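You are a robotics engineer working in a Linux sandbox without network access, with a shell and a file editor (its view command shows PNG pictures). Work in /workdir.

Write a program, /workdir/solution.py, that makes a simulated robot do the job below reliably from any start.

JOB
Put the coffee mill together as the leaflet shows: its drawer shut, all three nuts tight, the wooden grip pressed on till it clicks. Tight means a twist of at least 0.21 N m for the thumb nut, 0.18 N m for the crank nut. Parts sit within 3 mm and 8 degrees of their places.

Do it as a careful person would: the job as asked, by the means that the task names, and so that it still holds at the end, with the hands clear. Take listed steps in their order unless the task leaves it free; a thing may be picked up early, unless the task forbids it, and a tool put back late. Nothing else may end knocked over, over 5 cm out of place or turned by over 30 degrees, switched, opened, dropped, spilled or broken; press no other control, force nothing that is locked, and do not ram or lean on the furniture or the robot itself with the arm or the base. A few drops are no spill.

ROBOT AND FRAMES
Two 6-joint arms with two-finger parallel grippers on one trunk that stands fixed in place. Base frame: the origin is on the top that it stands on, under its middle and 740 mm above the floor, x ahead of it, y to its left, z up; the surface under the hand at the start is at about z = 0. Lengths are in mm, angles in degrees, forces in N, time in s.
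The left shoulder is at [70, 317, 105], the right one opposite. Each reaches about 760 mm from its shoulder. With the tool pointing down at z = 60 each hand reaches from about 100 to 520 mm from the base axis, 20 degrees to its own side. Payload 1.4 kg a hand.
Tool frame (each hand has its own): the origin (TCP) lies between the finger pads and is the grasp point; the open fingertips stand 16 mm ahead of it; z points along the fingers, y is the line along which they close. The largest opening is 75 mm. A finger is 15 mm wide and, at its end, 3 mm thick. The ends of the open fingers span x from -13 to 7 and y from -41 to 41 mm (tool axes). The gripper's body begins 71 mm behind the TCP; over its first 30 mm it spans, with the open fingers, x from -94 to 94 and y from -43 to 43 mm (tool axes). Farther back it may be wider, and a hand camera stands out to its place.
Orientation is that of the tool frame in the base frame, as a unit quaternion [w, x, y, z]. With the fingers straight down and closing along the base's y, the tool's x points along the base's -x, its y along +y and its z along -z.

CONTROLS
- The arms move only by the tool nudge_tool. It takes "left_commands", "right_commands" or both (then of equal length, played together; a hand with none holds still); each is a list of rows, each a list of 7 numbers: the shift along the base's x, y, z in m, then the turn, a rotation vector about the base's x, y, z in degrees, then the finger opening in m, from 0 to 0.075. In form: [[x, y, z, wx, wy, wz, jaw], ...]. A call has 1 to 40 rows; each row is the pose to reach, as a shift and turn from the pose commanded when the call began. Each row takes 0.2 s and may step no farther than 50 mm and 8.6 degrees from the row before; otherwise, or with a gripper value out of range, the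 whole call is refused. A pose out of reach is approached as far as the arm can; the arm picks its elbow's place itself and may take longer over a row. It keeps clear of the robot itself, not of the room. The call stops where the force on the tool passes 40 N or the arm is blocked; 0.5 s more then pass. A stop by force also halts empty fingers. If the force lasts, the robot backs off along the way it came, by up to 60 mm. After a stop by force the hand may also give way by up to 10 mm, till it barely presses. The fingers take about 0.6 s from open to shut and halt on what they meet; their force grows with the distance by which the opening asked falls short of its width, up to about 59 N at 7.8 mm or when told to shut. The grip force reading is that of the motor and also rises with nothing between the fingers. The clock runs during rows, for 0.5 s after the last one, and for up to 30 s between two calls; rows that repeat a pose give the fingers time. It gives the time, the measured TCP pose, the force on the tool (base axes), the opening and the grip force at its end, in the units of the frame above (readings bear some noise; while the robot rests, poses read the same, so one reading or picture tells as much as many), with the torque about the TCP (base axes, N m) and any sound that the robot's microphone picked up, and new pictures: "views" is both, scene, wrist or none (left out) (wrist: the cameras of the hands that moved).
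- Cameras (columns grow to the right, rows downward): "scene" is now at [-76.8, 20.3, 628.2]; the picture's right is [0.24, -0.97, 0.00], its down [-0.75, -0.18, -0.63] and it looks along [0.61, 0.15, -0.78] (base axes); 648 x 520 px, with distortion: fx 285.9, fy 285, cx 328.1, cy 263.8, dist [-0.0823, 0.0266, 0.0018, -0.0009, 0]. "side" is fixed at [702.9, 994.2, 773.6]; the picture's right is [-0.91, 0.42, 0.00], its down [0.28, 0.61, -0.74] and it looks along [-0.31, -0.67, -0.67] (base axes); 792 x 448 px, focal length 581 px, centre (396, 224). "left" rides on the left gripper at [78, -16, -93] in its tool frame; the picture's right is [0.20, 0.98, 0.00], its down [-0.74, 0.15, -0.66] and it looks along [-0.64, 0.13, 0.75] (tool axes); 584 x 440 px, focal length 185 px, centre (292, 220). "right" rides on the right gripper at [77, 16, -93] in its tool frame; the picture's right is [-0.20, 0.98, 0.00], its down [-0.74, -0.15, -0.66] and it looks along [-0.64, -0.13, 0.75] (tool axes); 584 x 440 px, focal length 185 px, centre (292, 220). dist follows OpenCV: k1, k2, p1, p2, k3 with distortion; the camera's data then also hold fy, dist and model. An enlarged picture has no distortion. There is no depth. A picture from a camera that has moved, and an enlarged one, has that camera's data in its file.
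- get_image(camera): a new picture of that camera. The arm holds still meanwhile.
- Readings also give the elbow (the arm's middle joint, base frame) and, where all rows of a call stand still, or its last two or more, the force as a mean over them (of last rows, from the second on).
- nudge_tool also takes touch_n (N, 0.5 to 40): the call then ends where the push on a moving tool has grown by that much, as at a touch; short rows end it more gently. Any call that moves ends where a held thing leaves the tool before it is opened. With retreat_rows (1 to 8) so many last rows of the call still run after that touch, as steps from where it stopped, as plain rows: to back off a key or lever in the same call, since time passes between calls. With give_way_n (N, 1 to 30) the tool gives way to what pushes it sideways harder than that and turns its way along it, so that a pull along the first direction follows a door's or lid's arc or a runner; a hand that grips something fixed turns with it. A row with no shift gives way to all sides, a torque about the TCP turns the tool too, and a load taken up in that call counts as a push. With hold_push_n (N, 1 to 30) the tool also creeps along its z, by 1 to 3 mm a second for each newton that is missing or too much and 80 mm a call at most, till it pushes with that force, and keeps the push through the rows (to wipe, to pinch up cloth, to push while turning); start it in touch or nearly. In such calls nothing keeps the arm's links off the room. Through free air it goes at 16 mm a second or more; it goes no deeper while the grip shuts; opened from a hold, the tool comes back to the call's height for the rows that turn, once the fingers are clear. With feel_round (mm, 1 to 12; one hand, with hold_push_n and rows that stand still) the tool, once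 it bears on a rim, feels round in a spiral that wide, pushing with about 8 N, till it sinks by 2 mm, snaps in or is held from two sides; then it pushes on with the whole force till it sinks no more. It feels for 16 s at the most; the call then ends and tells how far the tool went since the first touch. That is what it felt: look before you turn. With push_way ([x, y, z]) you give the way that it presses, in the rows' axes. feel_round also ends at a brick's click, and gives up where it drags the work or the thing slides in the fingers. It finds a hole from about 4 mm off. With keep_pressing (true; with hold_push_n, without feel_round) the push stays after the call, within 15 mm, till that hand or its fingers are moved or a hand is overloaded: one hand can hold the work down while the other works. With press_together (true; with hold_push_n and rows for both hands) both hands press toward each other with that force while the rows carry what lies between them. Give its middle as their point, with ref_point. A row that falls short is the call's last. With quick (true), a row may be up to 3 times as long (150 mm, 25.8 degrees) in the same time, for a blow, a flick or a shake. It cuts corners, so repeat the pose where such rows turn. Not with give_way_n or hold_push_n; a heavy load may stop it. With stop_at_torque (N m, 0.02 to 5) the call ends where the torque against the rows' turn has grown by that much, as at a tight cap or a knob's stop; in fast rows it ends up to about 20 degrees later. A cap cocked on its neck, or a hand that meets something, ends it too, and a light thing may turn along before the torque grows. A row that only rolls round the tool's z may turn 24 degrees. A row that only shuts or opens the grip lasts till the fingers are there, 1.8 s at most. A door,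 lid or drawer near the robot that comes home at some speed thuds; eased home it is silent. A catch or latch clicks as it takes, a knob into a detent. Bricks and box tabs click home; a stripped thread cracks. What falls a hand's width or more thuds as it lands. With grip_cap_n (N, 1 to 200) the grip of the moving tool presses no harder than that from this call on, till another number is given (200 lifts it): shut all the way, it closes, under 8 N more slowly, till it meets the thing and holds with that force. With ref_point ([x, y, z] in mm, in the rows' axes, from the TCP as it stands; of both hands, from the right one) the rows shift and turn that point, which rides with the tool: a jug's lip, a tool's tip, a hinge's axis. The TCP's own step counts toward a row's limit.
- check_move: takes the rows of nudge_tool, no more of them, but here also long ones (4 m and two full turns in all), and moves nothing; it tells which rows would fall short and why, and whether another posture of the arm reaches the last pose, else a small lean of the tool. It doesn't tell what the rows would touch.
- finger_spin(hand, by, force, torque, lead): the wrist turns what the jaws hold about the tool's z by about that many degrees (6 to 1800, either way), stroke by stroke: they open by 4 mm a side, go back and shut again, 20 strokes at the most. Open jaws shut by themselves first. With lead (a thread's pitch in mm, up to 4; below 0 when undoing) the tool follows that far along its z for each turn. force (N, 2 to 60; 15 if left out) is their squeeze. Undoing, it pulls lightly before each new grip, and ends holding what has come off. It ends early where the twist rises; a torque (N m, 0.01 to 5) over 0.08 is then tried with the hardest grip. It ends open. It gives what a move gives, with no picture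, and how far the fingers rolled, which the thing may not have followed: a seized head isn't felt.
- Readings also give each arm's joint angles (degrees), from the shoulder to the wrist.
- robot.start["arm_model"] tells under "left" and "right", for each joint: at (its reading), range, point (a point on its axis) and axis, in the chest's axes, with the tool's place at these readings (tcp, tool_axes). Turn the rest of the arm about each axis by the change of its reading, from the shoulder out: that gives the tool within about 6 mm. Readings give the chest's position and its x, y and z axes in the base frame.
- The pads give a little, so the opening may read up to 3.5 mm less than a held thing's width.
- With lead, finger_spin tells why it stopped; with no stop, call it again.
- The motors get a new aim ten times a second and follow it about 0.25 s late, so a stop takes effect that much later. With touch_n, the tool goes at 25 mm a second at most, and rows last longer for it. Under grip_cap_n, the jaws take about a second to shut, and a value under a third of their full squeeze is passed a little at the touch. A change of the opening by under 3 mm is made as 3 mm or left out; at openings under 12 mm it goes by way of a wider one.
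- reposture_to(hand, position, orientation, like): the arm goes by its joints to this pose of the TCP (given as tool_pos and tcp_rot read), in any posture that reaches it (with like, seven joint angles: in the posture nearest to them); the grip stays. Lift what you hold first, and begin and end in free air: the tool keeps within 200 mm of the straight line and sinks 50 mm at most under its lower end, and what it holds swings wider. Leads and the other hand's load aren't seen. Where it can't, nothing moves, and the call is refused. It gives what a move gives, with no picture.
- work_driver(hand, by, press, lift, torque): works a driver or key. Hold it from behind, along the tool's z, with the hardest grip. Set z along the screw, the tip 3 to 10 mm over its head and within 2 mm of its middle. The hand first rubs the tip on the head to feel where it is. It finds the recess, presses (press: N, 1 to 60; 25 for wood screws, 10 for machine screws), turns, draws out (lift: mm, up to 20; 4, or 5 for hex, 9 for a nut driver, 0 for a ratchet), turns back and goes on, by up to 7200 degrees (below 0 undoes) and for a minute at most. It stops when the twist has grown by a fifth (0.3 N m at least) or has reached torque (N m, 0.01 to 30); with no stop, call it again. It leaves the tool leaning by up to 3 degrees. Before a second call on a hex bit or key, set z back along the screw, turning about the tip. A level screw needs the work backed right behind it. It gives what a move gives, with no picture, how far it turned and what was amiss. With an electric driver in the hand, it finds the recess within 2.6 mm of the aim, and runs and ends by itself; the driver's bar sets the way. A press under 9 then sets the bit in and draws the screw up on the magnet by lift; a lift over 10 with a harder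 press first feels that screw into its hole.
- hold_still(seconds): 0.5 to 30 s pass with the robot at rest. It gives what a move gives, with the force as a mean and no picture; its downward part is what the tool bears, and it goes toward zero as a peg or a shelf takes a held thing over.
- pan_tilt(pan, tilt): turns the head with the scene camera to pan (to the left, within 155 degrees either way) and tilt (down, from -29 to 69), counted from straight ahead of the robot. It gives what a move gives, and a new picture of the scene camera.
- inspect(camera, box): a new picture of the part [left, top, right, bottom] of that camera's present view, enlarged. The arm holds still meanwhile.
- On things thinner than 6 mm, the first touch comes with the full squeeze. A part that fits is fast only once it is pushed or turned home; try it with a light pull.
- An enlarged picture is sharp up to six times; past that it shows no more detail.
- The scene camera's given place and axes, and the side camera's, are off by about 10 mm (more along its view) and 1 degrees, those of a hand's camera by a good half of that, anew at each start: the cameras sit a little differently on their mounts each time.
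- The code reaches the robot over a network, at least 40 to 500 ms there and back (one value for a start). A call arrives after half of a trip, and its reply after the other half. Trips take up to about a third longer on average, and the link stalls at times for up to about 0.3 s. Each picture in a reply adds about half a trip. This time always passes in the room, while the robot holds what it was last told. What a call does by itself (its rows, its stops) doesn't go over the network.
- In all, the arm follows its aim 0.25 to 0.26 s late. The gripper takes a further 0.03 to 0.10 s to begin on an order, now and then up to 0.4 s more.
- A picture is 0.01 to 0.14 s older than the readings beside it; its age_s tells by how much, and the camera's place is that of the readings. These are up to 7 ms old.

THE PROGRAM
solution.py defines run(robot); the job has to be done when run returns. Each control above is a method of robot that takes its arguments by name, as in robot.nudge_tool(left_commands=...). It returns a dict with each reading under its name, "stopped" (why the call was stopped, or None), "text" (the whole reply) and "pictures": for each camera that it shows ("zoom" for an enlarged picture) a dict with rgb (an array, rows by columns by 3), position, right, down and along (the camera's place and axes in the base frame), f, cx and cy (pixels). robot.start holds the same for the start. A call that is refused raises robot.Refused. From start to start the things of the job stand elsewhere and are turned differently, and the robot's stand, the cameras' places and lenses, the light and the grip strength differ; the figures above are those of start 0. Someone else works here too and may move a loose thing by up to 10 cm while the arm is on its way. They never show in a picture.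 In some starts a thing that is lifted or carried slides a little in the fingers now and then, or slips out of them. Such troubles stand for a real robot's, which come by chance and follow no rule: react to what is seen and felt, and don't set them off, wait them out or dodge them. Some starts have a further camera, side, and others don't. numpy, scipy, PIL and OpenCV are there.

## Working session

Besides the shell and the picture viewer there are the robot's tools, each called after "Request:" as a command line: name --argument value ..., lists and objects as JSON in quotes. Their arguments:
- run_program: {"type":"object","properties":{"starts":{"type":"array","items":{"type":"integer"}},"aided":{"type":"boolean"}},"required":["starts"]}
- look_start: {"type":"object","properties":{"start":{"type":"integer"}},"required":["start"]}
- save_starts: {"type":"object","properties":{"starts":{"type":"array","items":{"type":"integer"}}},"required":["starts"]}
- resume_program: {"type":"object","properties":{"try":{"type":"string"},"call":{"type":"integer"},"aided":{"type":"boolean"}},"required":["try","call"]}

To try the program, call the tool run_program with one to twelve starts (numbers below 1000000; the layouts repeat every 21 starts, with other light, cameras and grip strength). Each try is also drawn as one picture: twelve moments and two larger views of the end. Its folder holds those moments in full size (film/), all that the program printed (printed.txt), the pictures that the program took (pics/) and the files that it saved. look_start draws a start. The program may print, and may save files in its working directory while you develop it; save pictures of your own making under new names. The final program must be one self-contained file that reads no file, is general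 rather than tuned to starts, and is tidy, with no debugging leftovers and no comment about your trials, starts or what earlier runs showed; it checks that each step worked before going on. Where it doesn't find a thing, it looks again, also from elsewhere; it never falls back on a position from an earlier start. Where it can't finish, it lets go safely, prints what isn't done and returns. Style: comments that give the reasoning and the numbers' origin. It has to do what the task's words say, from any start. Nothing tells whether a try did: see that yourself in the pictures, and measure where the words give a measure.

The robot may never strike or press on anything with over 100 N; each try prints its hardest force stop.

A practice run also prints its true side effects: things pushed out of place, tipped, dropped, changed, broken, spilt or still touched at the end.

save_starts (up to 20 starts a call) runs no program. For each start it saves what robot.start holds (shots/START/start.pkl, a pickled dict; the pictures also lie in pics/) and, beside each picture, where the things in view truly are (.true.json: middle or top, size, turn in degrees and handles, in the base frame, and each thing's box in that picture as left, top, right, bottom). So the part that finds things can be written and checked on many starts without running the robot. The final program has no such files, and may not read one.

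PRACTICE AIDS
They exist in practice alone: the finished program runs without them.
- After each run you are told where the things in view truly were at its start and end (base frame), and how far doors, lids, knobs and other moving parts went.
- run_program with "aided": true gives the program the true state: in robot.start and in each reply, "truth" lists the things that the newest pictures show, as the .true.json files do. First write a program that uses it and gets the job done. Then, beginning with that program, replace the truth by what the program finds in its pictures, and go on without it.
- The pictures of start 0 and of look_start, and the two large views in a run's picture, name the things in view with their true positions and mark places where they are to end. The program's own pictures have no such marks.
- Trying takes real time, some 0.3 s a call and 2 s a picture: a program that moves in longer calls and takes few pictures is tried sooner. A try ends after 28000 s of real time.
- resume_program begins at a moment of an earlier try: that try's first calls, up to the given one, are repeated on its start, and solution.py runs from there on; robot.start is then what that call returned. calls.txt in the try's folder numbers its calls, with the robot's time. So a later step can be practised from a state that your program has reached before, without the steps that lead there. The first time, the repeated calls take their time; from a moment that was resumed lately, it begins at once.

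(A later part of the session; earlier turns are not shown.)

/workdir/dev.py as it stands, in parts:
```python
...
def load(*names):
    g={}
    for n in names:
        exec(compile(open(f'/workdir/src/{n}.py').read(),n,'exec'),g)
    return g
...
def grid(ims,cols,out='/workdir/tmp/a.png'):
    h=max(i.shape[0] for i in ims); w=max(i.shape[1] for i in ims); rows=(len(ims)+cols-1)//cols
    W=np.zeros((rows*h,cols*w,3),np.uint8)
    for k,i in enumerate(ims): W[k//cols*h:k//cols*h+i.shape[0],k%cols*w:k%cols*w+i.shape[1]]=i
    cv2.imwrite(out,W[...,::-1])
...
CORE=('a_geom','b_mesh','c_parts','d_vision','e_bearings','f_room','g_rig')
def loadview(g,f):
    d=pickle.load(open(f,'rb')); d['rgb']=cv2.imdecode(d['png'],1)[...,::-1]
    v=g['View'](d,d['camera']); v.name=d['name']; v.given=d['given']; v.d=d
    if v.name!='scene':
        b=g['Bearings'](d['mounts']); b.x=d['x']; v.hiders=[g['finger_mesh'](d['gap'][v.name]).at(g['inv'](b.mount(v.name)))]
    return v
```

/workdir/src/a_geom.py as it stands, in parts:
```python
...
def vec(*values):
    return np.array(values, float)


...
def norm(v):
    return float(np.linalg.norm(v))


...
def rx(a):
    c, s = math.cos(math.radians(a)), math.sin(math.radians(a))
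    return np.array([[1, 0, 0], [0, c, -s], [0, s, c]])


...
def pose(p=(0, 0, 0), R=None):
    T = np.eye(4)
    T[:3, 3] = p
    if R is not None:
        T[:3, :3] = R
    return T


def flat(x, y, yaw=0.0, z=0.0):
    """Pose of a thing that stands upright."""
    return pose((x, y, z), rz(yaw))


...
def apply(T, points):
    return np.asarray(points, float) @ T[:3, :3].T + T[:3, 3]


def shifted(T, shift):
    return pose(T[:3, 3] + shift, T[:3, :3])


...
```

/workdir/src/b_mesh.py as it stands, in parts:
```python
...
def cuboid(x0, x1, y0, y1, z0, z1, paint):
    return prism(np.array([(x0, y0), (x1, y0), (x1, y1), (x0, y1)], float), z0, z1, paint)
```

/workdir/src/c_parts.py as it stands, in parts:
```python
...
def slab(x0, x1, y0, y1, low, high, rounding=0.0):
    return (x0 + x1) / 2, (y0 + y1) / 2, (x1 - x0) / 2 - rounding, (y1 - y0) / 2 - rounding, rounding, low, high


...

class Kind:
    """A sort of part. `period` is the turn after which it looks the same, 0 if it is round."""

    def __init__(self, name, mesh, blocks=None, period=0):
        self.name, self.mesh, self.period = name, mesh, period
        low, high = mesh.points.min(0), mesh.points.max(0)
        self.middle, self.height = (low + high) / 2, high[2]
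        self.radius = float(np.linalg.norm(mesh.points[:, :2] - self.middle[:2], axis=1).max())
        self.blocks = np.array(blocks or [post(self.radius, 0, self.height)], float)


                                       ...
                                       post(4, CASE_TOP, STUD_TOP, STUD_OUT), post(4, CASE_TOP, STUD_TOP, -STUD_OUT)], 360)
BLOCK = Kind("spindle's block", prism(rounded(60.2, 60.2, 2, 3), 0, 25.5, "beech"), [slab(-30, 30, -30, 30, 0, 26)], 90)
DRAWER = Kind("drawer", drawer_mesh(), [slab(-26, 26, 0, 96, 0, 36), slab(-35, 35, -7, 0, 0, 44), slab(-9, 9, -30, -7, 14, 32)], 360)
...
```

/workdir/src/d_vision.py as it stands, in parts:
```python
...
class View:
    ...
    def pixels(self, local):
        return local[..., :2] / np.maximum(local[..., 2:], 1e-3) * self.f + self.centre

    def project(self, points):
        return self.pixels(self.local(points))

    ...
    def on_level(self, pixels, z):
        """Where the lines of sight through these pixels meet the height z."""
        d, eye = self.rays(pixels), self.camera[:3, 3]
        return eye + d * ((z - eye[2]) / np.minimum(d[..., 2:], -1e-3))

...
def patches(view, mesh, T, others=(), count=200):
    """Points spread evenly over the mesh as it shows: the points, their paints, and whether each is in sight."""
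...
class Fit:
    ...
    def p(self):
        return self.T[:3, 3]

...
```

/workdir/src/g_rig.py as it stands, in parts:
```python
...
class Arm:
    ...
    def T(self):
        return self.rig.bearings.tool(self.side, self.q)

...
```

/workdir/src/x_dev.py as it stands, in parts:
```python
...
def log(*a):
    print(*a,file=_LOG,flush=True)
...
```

```bash
cd /workdir && cat tmp/e12.py | head -90; cat tmp/lay4.py; ls runs/027_start21 | head -60; cat tmp/e11.py | head -60
```

```text
def park(side): return pose(ARM_FOOT[side]*(1,1,0)+vec(0,0,270)+190*along(10),tool_rot(10,45))
def run(robot):
    b=begin(robot); a=b.arms['left']; B=b.bearings; t=b.the(COVER); dump(b,'cal')
    def where(n='hopper cover'):
        b.robot.get_image(camera='scene'); return TRUTH[n]['centre'],TRUTH[n]['yaw'],TRUTH[n]['tilt']
    corners=np.array([(x,y,15.3) for x in(-5.5,5.4) for y in(-2.9,2.9)])
    for roll,lean,start,press in ((0,46,-12,1.5),(0,46,-16,3),(65,52,7,1.5),(65,55,7,1.0),(90,55,7,1.5)):
        t.lying=true_pose('hopper cover'); c=t.T[:3,3]; h=heading(c-ARM_FOOT['left']); u=along(h)
        R=tool_rot(h,lean)@rz(roll)
        if roll and (R@B.mount('left')[:3,3])[2]<(tool_rot(h,lean)@rz(-roll)@B.mount('left')[:3,3])[2]: R=tool_rot(h,lean)@rz(-roll)
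        w=corners@R.T; low=w[w[:,2]<w[:,2].min()+0.3].mean(0)
        T=pose(c+16*Z+start*u-low,R)
        log('try',roll,lean,start,press,'clear',b.room(a,skip=[t]).at(T,0),slack('left',T))
        try: b.travel(a,shifted(T,25*Z),0)
        except Trouble as e: log(e); continue
        f=b.sight_loose(t,'left')
        if f: T=shifted(T,f.p-c)
        a.line(shifted(T,3*Z),speed=40,rest=1); b.settle(a,shifted(T,3*Z),0.6,3)
        for d in (0,1,2,3):
            if d>press: d=press
            a.line(shifted(T,-d*Z),speed=20,rest=1); log('  down',d,a.T[:3,3]-T[:3,3],a.force)
            if d==press: break
        b.look('left',c,45); log('  before',where())
        for s in (6,12,20,30):
            a.line(shifted(T,-press*Z-s*u),speed=30,rest=1); log('  drag',s,(a.T[:3,3]-T[:3,3])@rz(h),a.force,where())
        a.line(shifted(T,25*Z-30*u)); log('  after',where())
    t.lying=true_pose('hopper cover'); b.travel(a,park('left'),75); dump(b,'raked')
    # slide the case
    case=b.the(CASE); room=b.room(a,skip=[case]); C=B.case(); best=None
    for sy in (-1,1):
        for f in (0,180):
            for lean in (0,10,20,30,45):
                g=Grasp(41.2,82.5,6,lean,f,(0,sy*39.2)); s=b.rate(room,[C@g.tool,shifted(C@g.tool,30*Z)],56)
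                if s and (best is None or s>best[0]): best=(s,g,sy,f,lean)
    log(best); g=best[1]; T=C@g.tool
    b.travel(a,shifted(T,35*Z),56); a.line(T,speed=40,rest=1); b.settle(a,T,1,2); a.grip(0); log('gap',a.gap)
    goal=flat(*(C[:2,3]+(20,75)),yaw_of(C)-35); hold=inv(C)@a.T
    for k in range(40):
        now=a.T@inv(hold); now=flat(*now[:2,3],yaw_of(now)); d,ang=apart(now,goal)
        if d<4 and ang<3: break
        want=between(now,goal,min(1,1/max(d/12,ang/5)))@hold
        qa=solve_arm('left',a.aim)+(solve_arm('left',want)-a.true_q)*0.9
        try: r=a.play([between(a.aim,forward('left',qa),s) for s in (0.34,0.67,1)],pressing=True)
        except Trouble as e: log(e); break
        log(k,'d %.0f a %.0f'%(d,ang),'tilt %.1f z %.1f'%(tilt_of(a.T@inv(hold)),(a.T-C@hold)[2,3]),'lag',solve_arm('left',a.aim)-a.q,'F',a.force,a.gap,where('mill case') if k%3==0 else '')
    a.line(a.T,speed=100,rest=1); a.grip(56); a.line(shifted(a.aimed,40*Z)); log(where('mill case'),goal[:2,3],yaw_of(goal))
from dev import *
g=load('a_geom'); globals().update(g)
L=json.load(open('layouts.json')); ims=[]
s=0.28
def P(p): return (int(215-p[1]*s+50),int(265-p[0]*s))
ab={'outer burr':'B','steel spindle':'S','thrust washer':'w','cone burr':'c','spindle sleeve':'s','red hopper':'H','hopper cover':'C','notched grind ring':'g','lock ring':'l','crank arm':'K','thumb nut':'t','crank nut':'n','wooden crank grip':'G','grounds drawer':'D'}
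for k in range(20):
    im=np.full((300,400,3),255,np.uint8)
    for sd in SIDES:
        cv2.circle(im,P(ARM_FOOT[sd]),12,(0,0,0),-1)
        for r in (450,600): cv2.circle(im,P(ARM_FOOT[sd]),int(r*s),(200,200,200),1)
    for t in L[str(k)]:
        T=flat(*t['centre'][:2],t['yaw']); a,b=t['size'][0]/2,t['size'][1]/2
        if t['name']=='steel spindle': a=b=30
        pts=np.array([P(apply(T,(x,y,0))) for x,y in((a,b),(-a,b),(-a,-b),(a,-b))])
        cv2.polylines(im,[pts],True,(200,0,0) if t['name']=='mill case' else (0,0,200),1)
        if t['name']=='mill case': cv2.line(im,P(t['centre']),P(apply(T,(0,-200,0))),(200,0,0),2)
        else: cv2.putText(im,ab[t['name']],P(t['centre']),0,0.4,(0,100,0),1)
    cv2.putText(im,str(k),(5,20),0,0.7,(0,0,0),2); cv2.rectangle(im,(0,0),(399,299),(0,0,0),1); ims.append(im)
grid(ims,4)
calls.txt
film
film.png
idx.pkl
log.txt
pics
printed.txt
replies.txt
solution.py
stiff.txt
v000.pkl
v001.pkl
v002.pkl
v003.pkl
v004.pkl
v005.pkl
v006.pkl
v007.pkl
v008.pkl
v009.pkl
v010.pkl
v011.pkl
v012.pkl
v013.pkl
v014.pkl
v015.pkl
v016.pkl
v017.pkl
v018.pkl
v019.pkl
v020.pkl
v021.pkl
v022.pkl
v023.pkl
v024.pkl
v025.pkl
v026.pkl
v027.pkl
v028.pkl
v029.pkl
v030.pkl
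v031.pkl
def tile(b,name,box):
    b.box_around=lambda n,p: box
    v=b.look(name); del b.box_around; return v
def run(robot):
    robot=Spy(robot); b=Hands(robot); B=b.bearings; idx={}
    def mark(tag): idx.setdefault(tag,[]).append(robot.n-1)
    def parkat(side,az): return pose(ARM_FOOT[side]*(1,1,0)+vec(0,0,270)+190*along(az),tool_rot(az,45))
    for side in SIDES:
        a=b.arms[side]; b.travel(a,parkat(side,a.q[0]))
        b.sight_fingers(a); a.grip(45); b.sight_fingers(a); a.grip(75)
    b.look('scene'); mark('first')
    b.travel(b.arms['left'],parkat('left',62))
    b.look('scene'); mark('whole')
    W,H=648,520
    for i in range(2):
        for j in range(2): tile(b,'scene',[i*W*0.45,j*H*0.45,i*W*0.45+W*0.55,j*H*0.45+H*0.55]); mark('tiles')
    B.forget_case(true_pose('mill case'),0.4,0.4); b.things=[Thing(CASE,true_pose('mill case'),b)]
    b.sight_case('scene'); mark('case')
    for n,t in list(TRUTH.items()):
        if n=='mill case': continue
        b.look('scene',vec(*t['centre']),max(t['size'])/2+25); mark(n)
    ceiling=placed_blocks([slab(-2000,2000,-2000,2000,0,155)],np.eye(4)); old=b.room
    lf=TRUTH.get('mill leaflet'); extra=[]
    if lf: extra=[placed_blocks([slab(-lf['size'][0]/2,lf['size'][0]/2,-lf['size'][1]/2,lf['size'][1]/2,0,300)],flat(*lf['centre'][:2],lf['yaw']))]
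    for n,t in TRUTH.items():
        if n in ('steel spindle',): extra.append(placed_blocks([post(30,0,160)],flat(*t['centre'][:2])))
    b.room=lambda arm,skip=(),e=(): old(arm,skip,extra)
    a=b.arms['left']; C=B.case()[:3,3]; hd=heading(C-ARM_FOOT['left'])
    for target,az,el,dist in [(apply(B.case(),(0,0,60)),hd,40,380),(apply(B.case(),(0,0,60)),hd-20,45,320),(vec(230,560,0),55,55,320),(C+150*along(hd+20),hd,50,350),(vec(330,150,0),-25,55,320)]:
        E=eye_pose('left',B,b.room(a),target,az,el,dist)
        if E is None: log('no eye',target); continue
        try: b.travel(a,E)
        except Trouble as e: log(e); continue
        if target[2]>0: b.sight_case('left'); mark('handcase')
        b.look('left'); mark('hand')
        tile(b,'left',[131,0,453,242]); mark('handtile')
    pickle.dump((idx,TRUTH,B.x),open('idx.pkl','wb'))
```

View /workdir/start0/pics/000_scene.png

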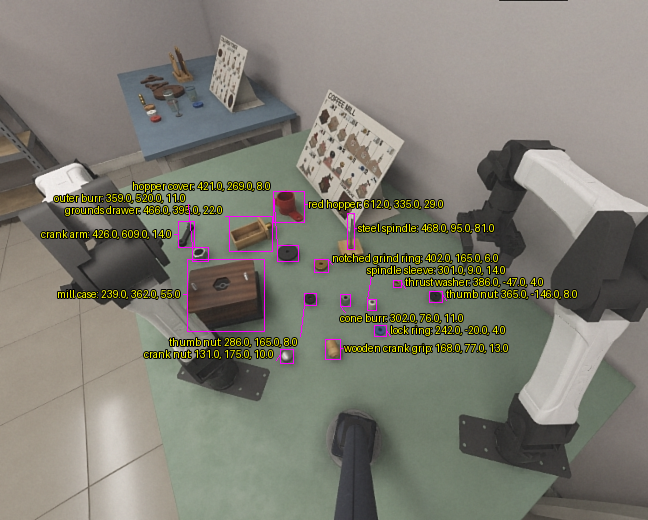

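```bash
cd /workdir && ./py tmp/lay4.py && python3 - <<'E'
import json
L=json.load(open('layouts.json'))
print([ (t['name'],t['size']) for t in L['0']])
print(open('shots/0/pics/'+[f for f in __import__('os').listdir('shots/0/pics') if f.endswith('scene.true.json')][0]).read()[:1500])
E
```

```text
[('mill case', [156.0, 144.0, 109.0]), ('grounds drawer', [70.0, 125.0, 44.0]), ('outer burr', [42.0, 36.0, 21.0]), ('steel spindle', [16.0, 16.0, 141.0]), ('thrust washer', [19.0, 19.0, 8.0]), ('cone burr', [24.0, 24.0, 22.0]), ('spindle sleeve', [18.0, 18.0, 27.0]), ('red hopper', [150.0, 58.0, 58.0]), ('hopper cover', [58.0, 58.0, 16.0]), ('notched grind ring', [38.0, 38.0, 12.0]), ('lock ring', [26.0, 26.0, 8.0]), ('crank arm', [93.0, 24.0, 28.0]), ('thumb nut', [30.0, 30.0, 15.0]), ('thumb nut', [30.0, 30.0, 15.0]), ('crank nut', [28.0, 28.0, 20.0]), ('wooden crank grip', [28.0, 28.0, 38.0])]
{"time_s": 0.0, "things": [{"name": "mill case", "centre": [239.0, 362.0, 55.0], "size": [156.0, 144.0, 109.0], "yaw": 117.0, "tilt": 0, "foot_top_z": [0.0, 109.0], "box": [187, 259, 264, 331]}, {"name": "grounds drawer", "centre": [466.0, 395.0, 22.0], "size": [70.0, 125.0, 44.0], "yaw": 44.0, "tilt": 0, "foot_top_z": [0.0, 44.0], "box": [229, 216, 272, 251]}, {"name": "outer burr", "centre": [359.0, 520.0, 11.0], "size": [42.0, 36.0, 21.0], "yaw": 119.0, "tilt": 0, "foot_top_z": [0.0, 21.0], "box": [192, 247, 208, 261]}, {"name": "steel spindle", "centre": [468.0, 95.0, 81.0], "size": [16.0, 16.0, 141.0], "yaw": -155.0, "tilt": 0, "foot_top_z": [10.0, 151.0], "box": [347, 213, 354, 249]}, {"name": "thrust washer", "centre": [386.0, -47.0, 4.0], "size": [19.0, 19.0, 8.0], "yaw": -94.0, "tilt": 0, "foot_top_z": [0.0, 8.0], "box": [393, 280, 401, 287]}, {"name": "cone burr", "centre":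 [302.0, 76.0, 11.0], "size": [24.0, 24.0, 22.0], "yaw": -43.0, "tilt": 0, "foot_top_z": [0.0, 22.0], "box": [340, 294, 350, 306]}, {"name": "spindle sleeve", "centre": [301.0, 9.0, 14.0], "size": [18.0, 18.0, 27.0], "yaw": 38.0, "tilt": 0, "foot_top_z": [0.0, 27.0], "box": [367, 299, 376, 310]}, {"name": "red hopper", "centre": [612.0, 335.0, 29.0], "size": [150.0, 58.0, 58.0], "yaw": -125.0, "tilt": 0, "foot_top_z": [0.0, 59.0], "box": [273, 191, 304, 222]}, {"name": "hopper cover", "centre": [421.0, 269.0, 8.0], "size": [58.0, 58.0, 16.0], "yaw": 24.0, "tilt": 0, "foot_top_z": [0.0, 16.0], "box
```

View /workdir/tmp/a.png

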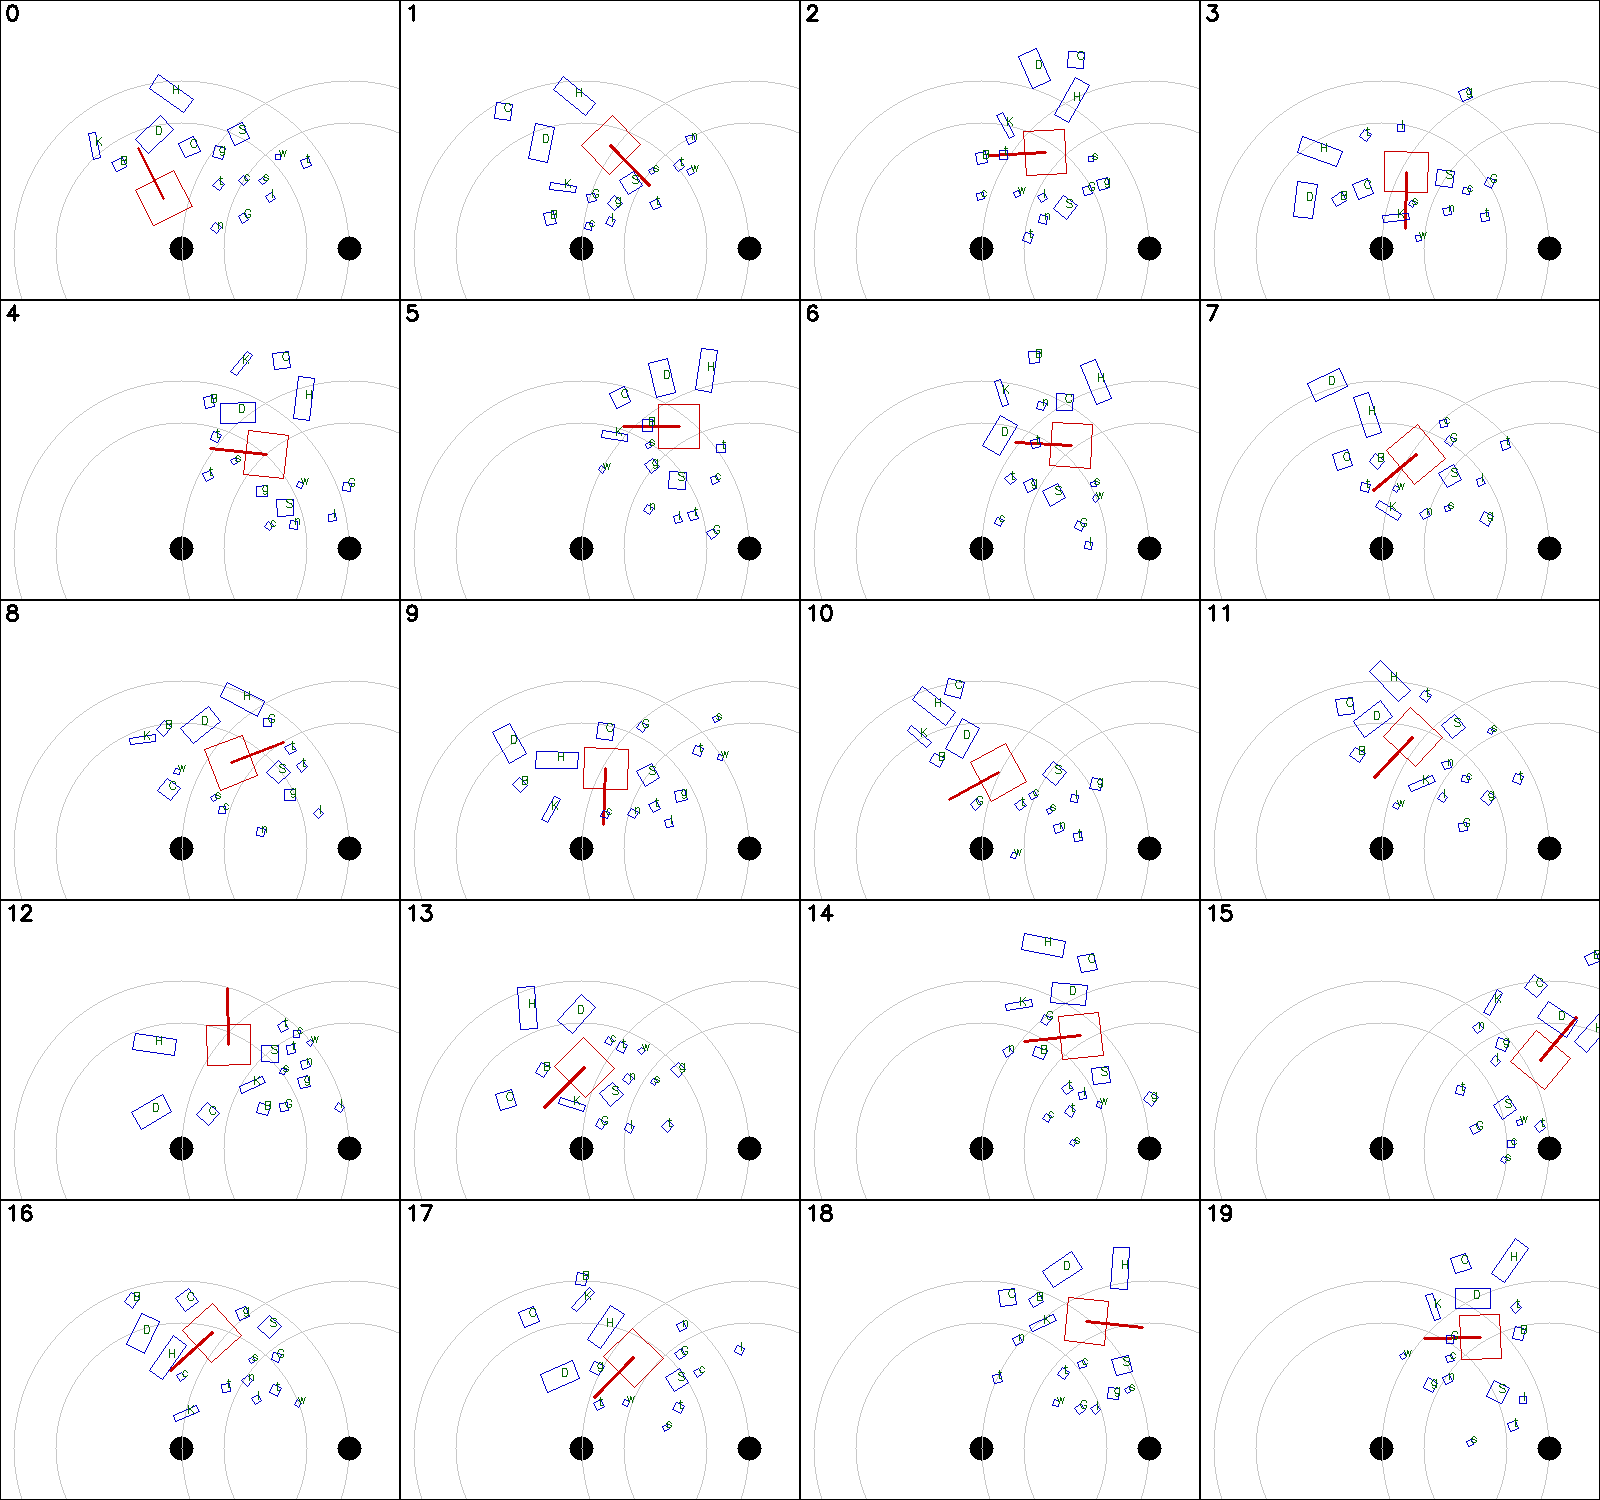

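```bash
cd /workdir && cat > tmp/v1.py <<'E'
from dev import *
g=load(*CORE); ims=[]
for s in (21,23,25,26,28,31):
    run=f'runs/027_start{s}'; idx,T,x=pickle.load(open(run+'/idx.pkl','rb'))
    v=loadview(g,f"{run}/v{idx['first'][0]:03d}.pkl"); ims.append(v.rgb); print(s,v.f,v.size,T.get('mill leaflet'),[k for k in T if k not in ('mill case',)][-3:])
grid(ims,3)
E
./py tmp/v1.py; cat tmp/col.py | head -40
```

```text
21 276.6 [648. 520.] None ['thumb nut2', 'crank nut', 'wooden crank grip']
23 256.5 [648. 520.] None ['thumb nut2', 'crank nut', 'wooden crank grip']
25 287.9 [648. 520.] None ['thumb nut2', 'crank nut', 'wooden crank grip']
26 298.8 [648. 520.] None ['thumb nut2', 'crank nut', 'wooden crank grip']
28 316.5 [648. 520.] None ['thumb nut2', 'crank nut', 'wooden crank grip']
31 308.8 [648. 520.] None ['thumb nut2', 'crank nut', 'wooden crank grip']
from dev import *
G=load(*CORE); globals().update(G)
src=open('src/x_dev.py').read(); exec(src[src.index('NAMES='):src.index('def tell')])
from collections import defaultdict
S=defaultdict(list); tabs=[]
def logs(v): return np.log(cv2.GaussianBlur(v.rgb.astype(np.float32),(0,0),1.0)+6)
def table_of(v):
    P=np.array([(x,y,0) for x in range(100,600,20) for y in range(-200,300,20)]); at=v.project(P); ok=v.inside(at)&(v.local(P)[:,2]>50); c=v.sample(at[ok][:,None],logs(v))[:,0]
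    gr=c[:,1]-(c[:,0]+c[:,2])/2; return np.median(c[gr>np.percentile(gr,40)],0) if len(c)>5 else np.zeros(3)
for s in range(21,32):
    idx,TRUTH,x=pickle.load(open(f'runs/027_start{s}/idx.pkl','rb')); L=lambda k: loadview(G,f'runs/027_start{s}/v{k:03d}.pkl')
    tab=table_of(L(idx['first'][0])); print(s,np.exp(tab).round(),[np.exp(table_of(L(k))).round() for k in idx['whole']+idx['tiles'][2:3]+idx.get('hand',[])[:3]])
    for n,(k,off) in NAMES.items():
        key='case' if n=='mill case' else n
        if key not in idx: continue
        v=L(idx[key][0]); T=true_pose(n); m=k.mesh
        if k is SPINDLE: m=BLOCK.mesh; T=flat(*T[:2,3],yaw_of(T))
        prior=spread((4,4,0.5),(0.2,0.2,3))
        if k is GRIP: f=max([locate(v,m,pose((*T[:2,3],12.7),rz(a)@ry(86))@pose((0,0,-19)),prior) for a in range(0,360,30)],key=lambda f:f.cover)
        else: f=locate(v,m,T,prior,tries=4)
        if f.cover<0.5: continue
        P,paints,seen=patches(v,m,f.T); l=logs(v); c=v.sample(v.project(apply(f.T,P))[:,None],l)[:,0]-tab
        for p in set(paints):
            if (paints==p).sum()>8: S[p+' '+n.split()[-1]].append(np.c_[c[:,0]-c[:,1],c[:,2]-c[:,1],c[:,1]][(paints==p)&seen])
        if k.radius<20 and k is not SPINDLE:
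            c=v.sample(v.project(apply(flat(*T[:2,3]),level(circle(k.radius+22),0)))[:,None],l)[:,0]-tab; S['table'].append(np.c_[c[:,0]-c[:,1],c[:,2]-c[:,1],c[:,1]])
for k in sorted(S):
    c=np.vstack(S[k]); print('%-16s'%k,len(S[k]),*[np.percentile(c[:,i],[10,50,90]) for i in range(3)])
```

View /workdir/tmp/a.png

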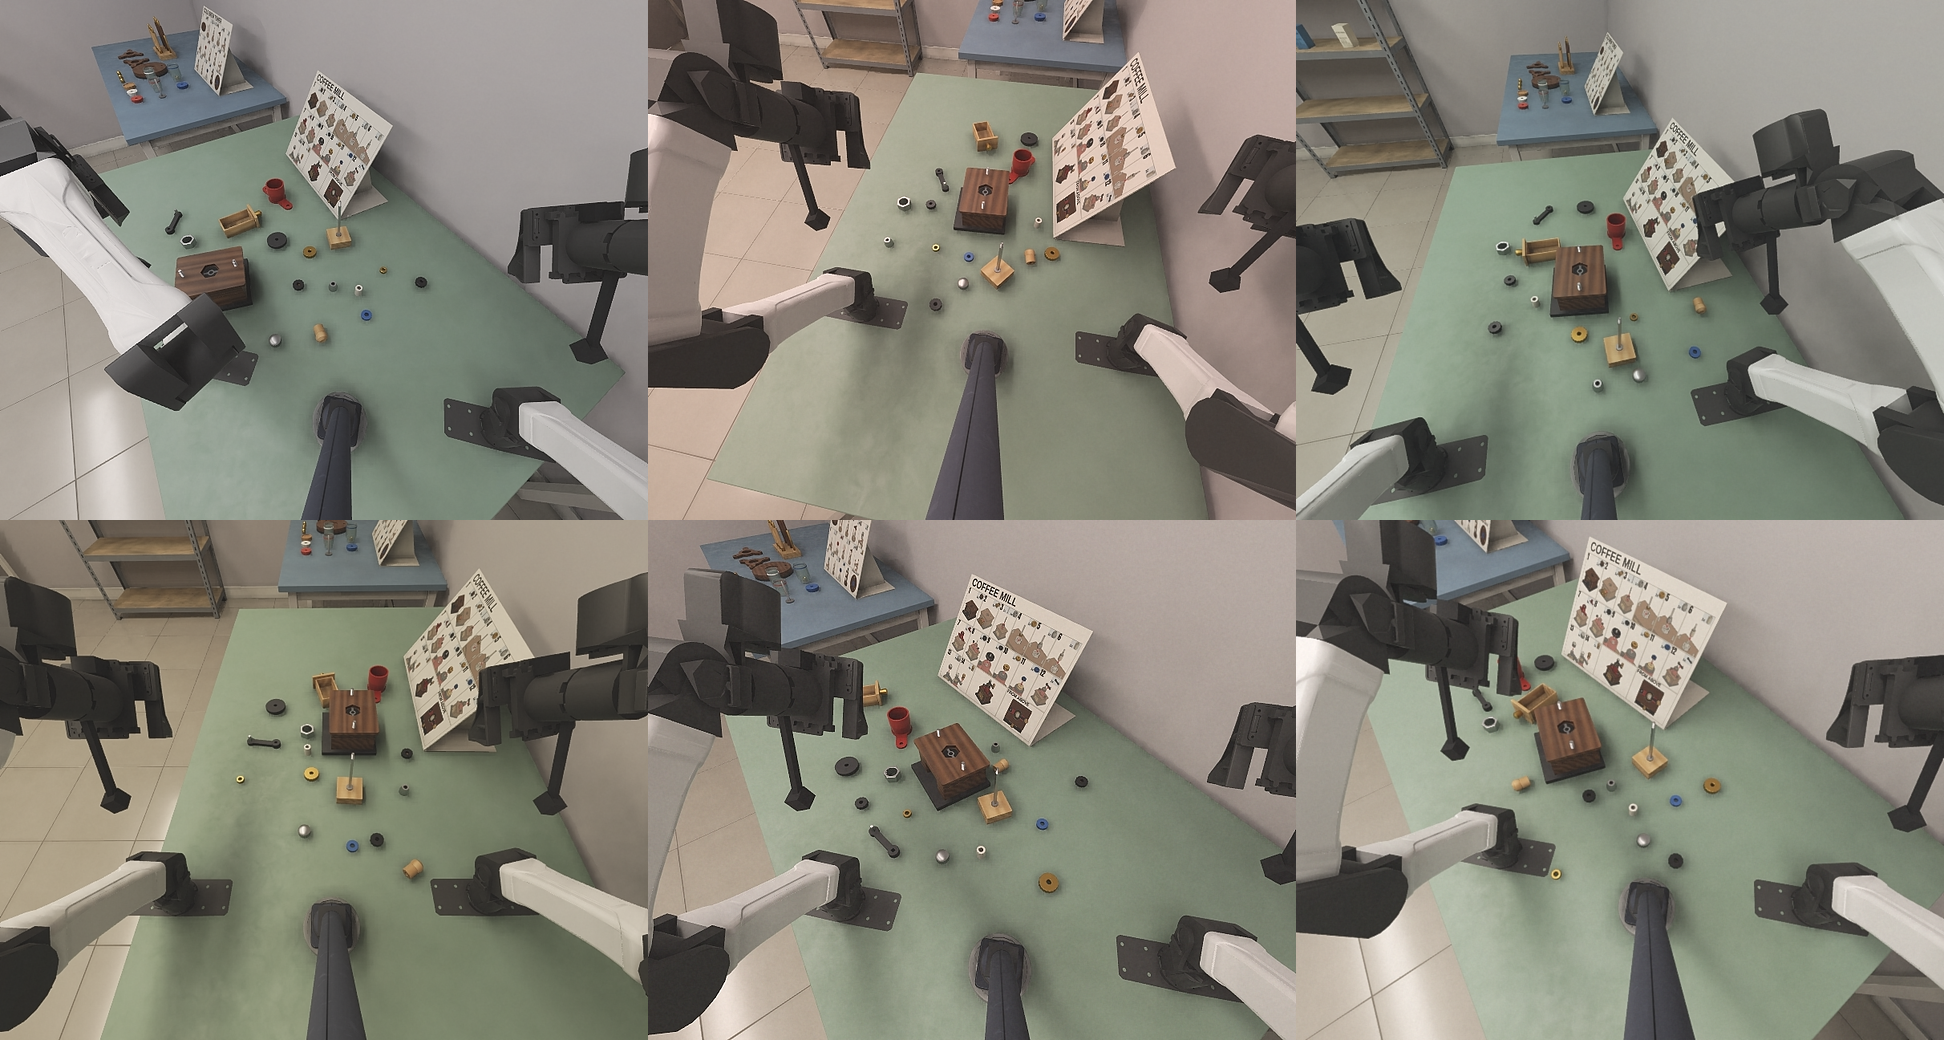

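```bash
cd /workdir && cat > tmp/v2.py <<'E'
from dev import *
g=load(*CORE); globals().update(g); ims=[]
def logs(v):
    l=np.log(cv2.GaussianBlur(v.rgb.astype(np.float32),(0,0),1.0)+6); return np.dstack([l[...,0]-l[...,1],l[...,2]-l[...,1],l[...,1]])
def table_colour(v):
    c=logs(v)[::4,::4].reshape(-1,3); gr=-c[:,0]-c[:,1]
    H,ea,eb=np.histogram2d(c[:,0],c[:,1],100,[[-.5,.5],[-.6,.4]]); H=ndimage.gaussian_filter(H,1.5)
    pk=np.argwhere((H==ndimage.maximum_filter(H,7))&(H>0.15*H.max())); p=pk[pk.sum(1).argmin()]; m=vec(ea[p[0]],eb[p[1]])+.005
    return np.median(c[np.abs(c[:,:2]-m).max(1)<0.03],0)
for s in range(21,32):
    run=f'runs/027_start{s}'; idx,T,x=pickle.load(open(run+'/idx.pkl','rb')); L=lambda k: loadview(g,f'{run}/v{k:03d}.pkl')
    v=L(idx['first'][0]); tab=table_colour(v); print(s,tab,[table_colour(L(k)) for k in idx.get('hand',[])[:3]],T.get('mill leaflet'),[k for k in T if 'leaf' in k or 'block' in k])
    if s in (21,25,28):
        for w in (v,L(idx['tiles'][0]) ):
            t=logs(w)-tab; d=np.hypot(t[...,0],t[...,1])
            ims.append(np.dstack([np.clip(d*2000,0,255),np.clip(d*1000,0,255),np.clip((-t[...,2]-0.2)*400,0,255)]).astype(np.uint8))
grid(ims[0::2]+ims[1::2],3)
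E
./py tmp/v2.py; grep -h -o '{"name": "[a-z ]*\(leaflet\|block\)[^}]*}' -r shots runs/*/pics 2>/dev/null | sort | uniq | head -8
```

```text
21 [-0.1  -0.11  4.93] [array([-0.1 , -0.09,  5.18], dtype=float32), array([-0.1 , -0.09,  5.15], dtype=float32), array([-0.11, -0.09,  5.05], dtype=float32)] None []
22 [-0.05 -0.16  4.94] [array([-0.05, -0.17,  5.1 ], dtype=float32), array([-0.05, -0.18,  4.95], dtype=float32), array([-0.05, -0.18,  5.12], dtype=float32)] None []
23 [-0.   -0.14  4.99] [array([-0.05, -0.11,  5.19], dtype=float32), array([-0.05, -0.12,  5.07], dtype=float32), array([-0.04, -0.1 ,  5.23], dtype=float32)] None []
24 [-0.12 -0.13  5.  ] [array([-0.12, -0.12,  5.21], dtype=float32), array([-0.09, -0.09,  5.27], dtype=float32), array([-0.12, -0.13,  5.15], dtype=float32)] None []
25 [-0.12 -0.14  4.96] [array([-0.12, -0.15,  5.12], dtype=float32), array([-0.12, -0.15,  5.11], dtype=float32), array([ 0.03, -0.11,  5.16], dtype=float32)] None []
26 [-0.06 -0.2   4.94] [array([-0.08, -0.17,  4.99], dtype=float32), array([-0.09, -0.17,  4.99], dtype=float32), array([ 0.06, -0.13,  5.05], dtype=float32)] None []
27 [-0.09 -0.13  5.  ] [array([-0.15, -0.08,  4.92], dtype=float32), array([-0.15, -0.08,  4.91], dtype=float32), array([-0.01, -0.03,  5.12], dtype=float32)] None []
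28 [-0.06 -0.14  4.98] [array([-0.15, -0.09,  4.92], dtype=float32), array([-0.15, -0.09,  5.02], dtype=float32), array([-0.14, -0.09,  5.18], dtype=float32)] None []
29 [-0.09 -0.08  5.13] [array([-0.12, -0.1 ,  5.3 ], dtype=float32), array([-0.12, -0.11,  5.23], dtype=float32), array([-0.11, -0.09,  5.35], dtype=float32)] None []
30 [-0.09 -0.13  5.  ] [array([-0.09, -0.11,  4.92], dtype=float32), array([-0.09, -0.11,  5.07], dtype=float32), array([-0.09, -0.11,  4.94], dtype=float32)] None []
31 [-0.08 -0.14  5.06] [array([-0.09, -0.15,  5.16], dtype=float32), array([-0.08, -0.14,  5.22], dtype=float32), array([-0.08, -0.15,  5.12], dtype=float32)] None []
```

View /workdir/tmp/a.png

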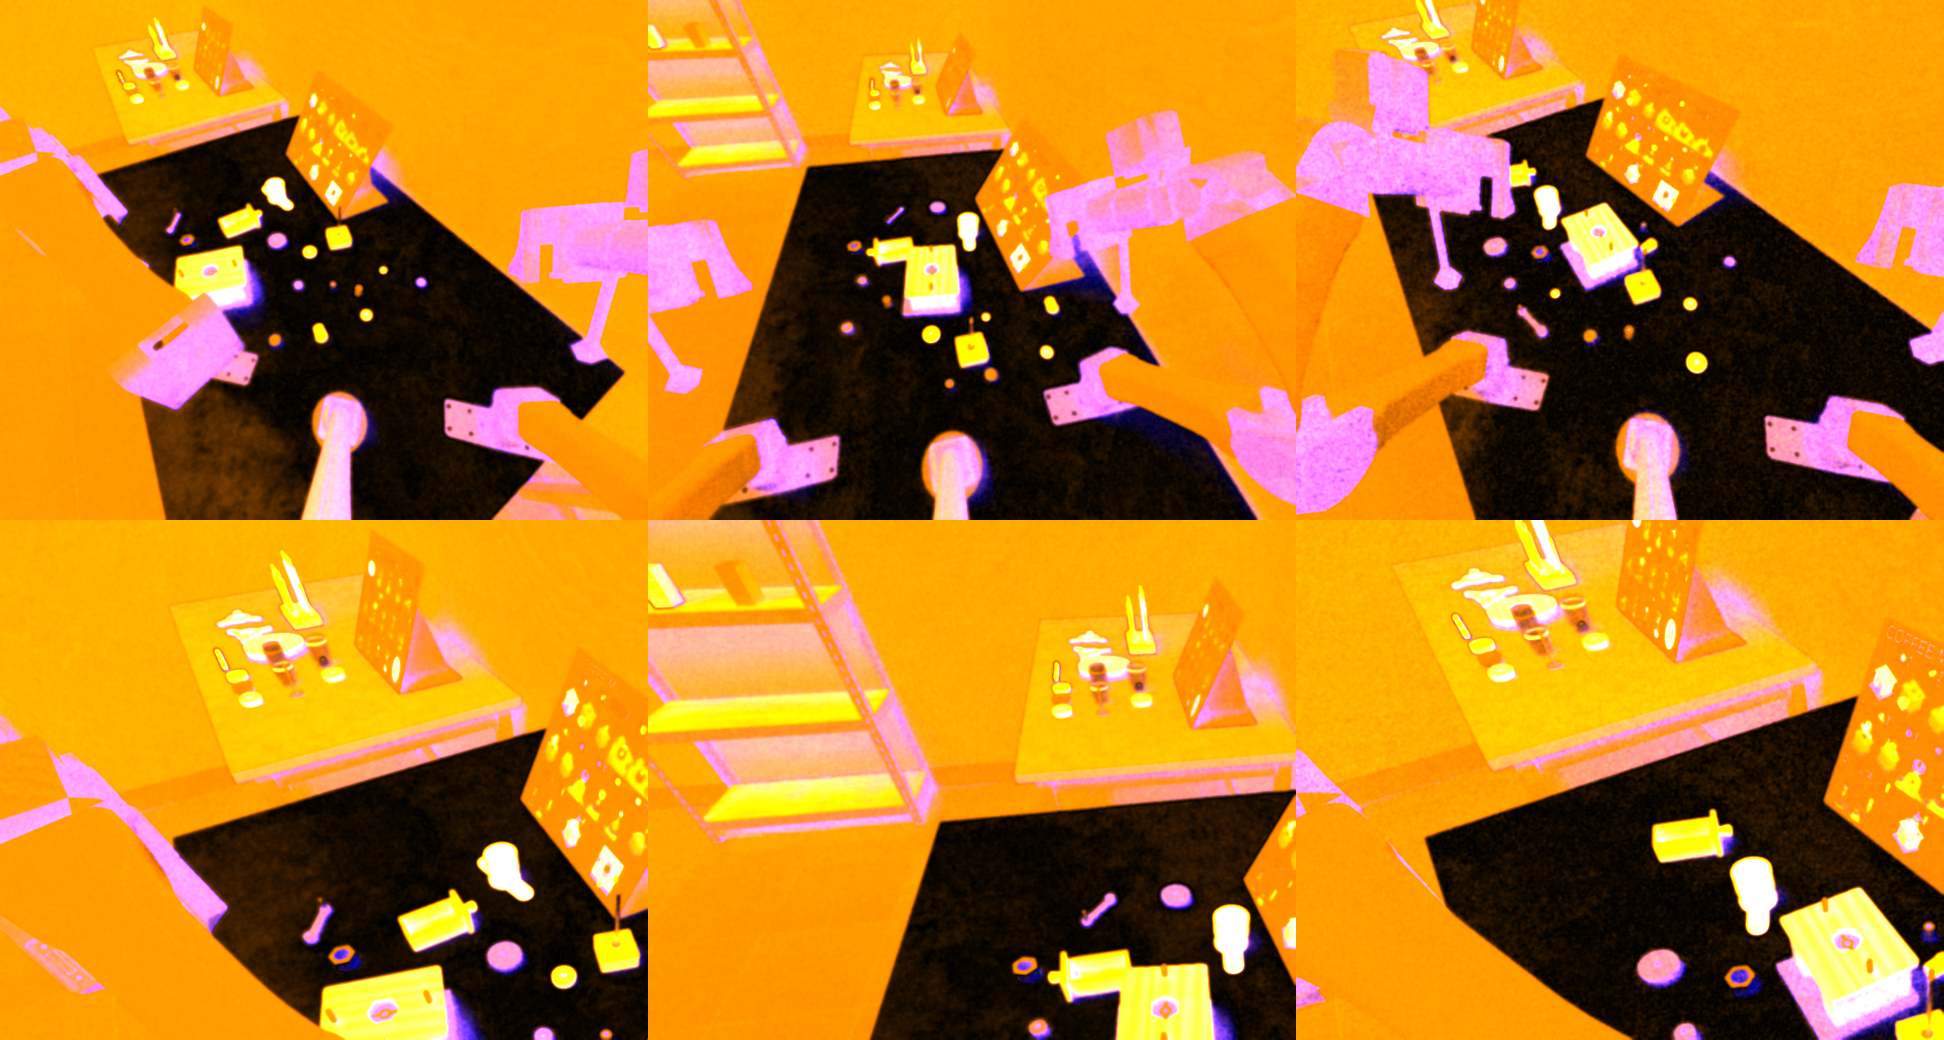

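```bash
cd /workdir
python3 - <<'E'
s=open('src/c_parts.py').read()
s=s.replace('''class Kind:''','''def leaflet_mesh():
    """An A3 board that leans back on a prop."""
    return cuboid(-210, 210, 0, 3, 0, 297, "paper").at(pose(R=rx(-27)))


class Kind:''')
s=s.replace('''BLOCK = Kind(''','''LEAFLET = Kind("leaflet", leaflet_mesh(), [slab(-210, 210, 13.5 * k, 195, 0, 26.5 * (k + 1)) for k in range(10)], 360)
BLOCK = Kind(''')
open('src/c_parts.py','w').write(s)
E
cat > src/d_zcolour.py <<'E'


# --------------------------------------------------------------------------------------
# Colour. Light and colour cast differ from camera to camera, so a pixel's tint (log red/green,
# log blue/green, log green) is counted from the table's. Each paint is the box of tints that
# its faces were measured to have.
# --------------------------------------------------------------------------------------

DARK = ((0.08, 0.08, -1.6), (0.15, 0.15, -0.4))
PAINTS = {"table": ((-0.02, -0.03, -1.0), (0.035, 0.035, 0.5)),
          "black": DARK, "iron": DARK, "plinth": DARK,
          "steel": ((0.07, 0.07, -0.6), (0.14, 0.14, 0.6)),
          "white": ((0.08, 0.00, 0.0), (0.14, 0.08, 0.7)),
          "paper": ((0.08, -0.20, -0.4), (0.30, 0.14, 0.8)),
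          "beech": ((0.18, -0.30, -0.7), (0.42, -0.07, 0.5)),
          "oak": ((0.18, -0.30, -0.7), (0.42, -0.07, 0.5)),
          "brass": ((0.15, -0.60, -0.7), (0.40, -0.20, 0.6)),
          "bronze": ((0.15, -0.60, -0.7), (0.40, -0.20, 0.6)),
          "walnut": ((0.22, -0.14, -1.4), (0.45, 0.03, -0.25)),
          "red": ((0.50, -0.02, -1.7), (1.20, 0.15, -0.4)),
          "blue": ((-0.40, 0.30, -0.9), (-0.05, 0.80, 0.3))}
TINT_BLUR = vec(0.03, 0.03, 0.15)


def tints(view):
    logs = np.log(cv2.GaussianBlur(view.rgb.astype(np.float32), (0, 0), 1.0) + 6)
    return np.dstack([logs[..., 0] - logs[..., 1], logs[..., 2] - logs[..., 1], logs[..., 1]])


def table_tint(view):
    """The table is the greenest of the picture's common tints."""
    tint = tints(view)[::4, ::4].reshape(-1, 3)
    counts, reds, blues = np.histogram2d(tint[:, 0], tint[:, 1], 100, [[-0.5, 0.5], [-0.6, 0.4]])
    counts = ndimage.gaussian_filter(counts, 1.5)
    peaks = np.argwhere((counts == ndimage.maximum_filter(counts, 7)) & (counts > 0.06 * counts.max()))
    red, blue = peaks[peaks.sum(1).argmin()]
    return np.median(tint[np.abs(tint[:, :2] - (reds[red], blues[blue]) - 0.005).max(1) < 0.03], 0)


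def fill(mask, view, points, faces=None, grow=0.0):
    """Mark where a mesh, or else the hull of some points, shows in a view, `grow` mm wider."""
    local = view.local(points)
    ahead = local[:, 2] > 15
    if ahead.sum() < 3:
        return
    at = np.round(np.clip(view.pixels(local), -5000, 5000)).astype(np.int32)
    width = int(min(2 * grow * view.f / np.median(local[ahead, 2]), 200))
    for corners in [cv2.convexHull(at[ahead])] if faces is None else at[faces[ahead[faces].all(1)]]:
        cv2.fillConvexPoly(mask, corners, 1)
        if width > 1:
            cv2.polylines(mask, [corners], True, 1, width)


class Colours:
    """What the pixels of a view look like. Those of `covered` tell nothing, since the robot or a
    known thing shows there; those of `beyond` lie past the table's edge."""

    def __init__(self, view, table):
        self.view, self.tint, self._likeness = view, tints(view) - table, {}
        self.covered, self.beyond = np.zeros((2, *view.rgb.shape[:2]), np.uint8)

    def like(self, paint):
        if PAINTS[paint] not in self._likeness:
            low, high = np.array(PAINTS[paint], np.float32)
            out = np.maximum(np.maximum(low - self.tint, self.tint - high), 0) / TINT_BLUR.astype(np.float32)
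            self._likeness[PAINTS[paint]] = np.exp(-0.5 * np.einsum("ijk,ijk->ij", out, out))
        return self._likeness[PAINTS[paint]]

    def blobs(self, least=50.0):
        """Patches of over `least` square mm that are neither table nor known, as pixels; largest first."""
        strange = ((self.like("table") < 0.4) & (self.covered == 0) & (self.beyond == 0)).astype(np.uint8)
        count, labels, stats, middles = cv2.connectedComponentsWithStats(cv2.morphologyEx(strange, cv2.MORPH_OPEN, np.ones((2, 2))))
        areas = stats[:, 4] * (self.view.local(self.view.on_level(middles, 0))[:, 2] / self.view.f) ** 2
        return [np.argwhere(labels == k)[:, ::-1] for k in 1 + np.argsort(-areas[1:]) if areas[k] > least]

    def agreement(self, mesh, T, shifts=((0, 0),)):
        """How well a mesh's paints show where it is drawn, with bare table around it: up to 1, for
        each of these shifts in pixels. Also the share of it that is in sight."""
        view = self.view
        points, paints, _ = patches(view, mesh, T, count=70)
        # Bright steel mirrors the table in its sides, which so tell nothing.
        known = np.isin(paints, list(PAINTS))
        inner, paints = view.project(apply(T, points[known])), paints[known]
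        hull = cv2.convexHull(np.clip(view.project(apply(T, mesh.points)), -5000, 5000).astype(np.float32))[:, 0]
        if len(inner) < 5 or len(hull) < 3:
            return np.zeros(len(shifts)), np.zeros(len(shifts))
        ends = np.cumsum(np.linalg.norm(hull - np.roll(hull, 1, 0), axis=1))
        outer = np.column_stack([np.interp(np.arange(32) / 32 * ends[-1], ends, hull[:, k], period=ends[-1]) for k in (0, 1)])
        away = outer - outer.mean(0)
        lengths = np.linalg.norm(away, axis=1, keepdims=True) + 1e-9
        outer += away / lengths * (2 + 0.12 * lengths.mean())

        def looked_up(at):
            spots = np.round(at + np.asarray(shifts)[:, None]).astype(int)
            x, y = np.clip(spots, 0, view.size.astype(int) - 1).transpose(2, 0, 1)
            return x, y, view.inside(spots, 0) & (self.covered[y, x] == 0)

        x, y, open_ = looked_up(inner)
        own = np.zeros(x.shape)
        for paint in set(paints):
            own[:, paints == paint] = self.like(paint)[y[:, paints == paint], x[:, paints == paint]]
        inside = ((1.3 * own - 0.3 - 0.4 * self.like("table")[y, x]) * open_).sum(1) / (open_.sum(1) + 0.05 * len(inner))
        shown = open_.mean(1)
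        x, y, open_ = looked_up(outer)
        open_ &= self.beyond[y, x] == 0
        main = max(set(paints), key=list(paints).count)
        outside = ((self.like("table")[y, x] - self.like(main)[y, x]) * open_).sum(1) / (open_.sum(1) + 3)
        return 0.6 * inside + 0.45 * outside, shown

    def guess(self, kind, stance, blob):
        """The best poses of a thing on this blob by its colours: (agreement, pose), best first."""
        view, middle = self.view, apply(stance, kind.middle) * (1, 1, 0)
        centre = view.on_level(blob.mean(0), 0)
        size = kind.radius * view.f / view.local(centre)[2]
        stride = max(size / 6, 1.5)
        spots = np.unique(np.round(blob[::int(stride)] / stride), axis=0) * stride
        spots = np.unique(np.vstack([spots + stride * vec(i, j) for i in (-2, 0, 2) for j in (-2, 0, 2)]), axis=0)
        spots = spots[::len(spots) // 3000 + 1]
        period = kind.period if abs(stance[2, 2]) > 0.9 else 360
        found = []
        for yaw in range(0, period or 1, 15):
            at = centre
            # The perspective changes over a large blob, so the mesh is drawn again where it did best.
            for _ in range(2):
                T = flat(*at[:2], yaw) @ pose(-middle) @ stance
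                score, shown = self.agreement(kind.mesh, T, spots - view.project(at))
                score *= np.clip(shown / 0.6, 0, 1)
                before, at = at, view.on_level(spots[score.argmax()], 0)
                if norm(at - before) < 25:
                    break
            found.append((float(score.max()), shifted(T, at - before)))
        return sorted(found, key=lambda pair: -pair[0])
E
mv src/d_zcolour.py src/d_wcolour.py; ls src
```

```text
a_geom.py
b_mesh.py
c_parts.py
d_vision.py
d_wcolour.py
e_bearings.py
f_room.py
g_rig.py
h_bench.py
j_hands.py
x_basic.py
x_dev.py
```

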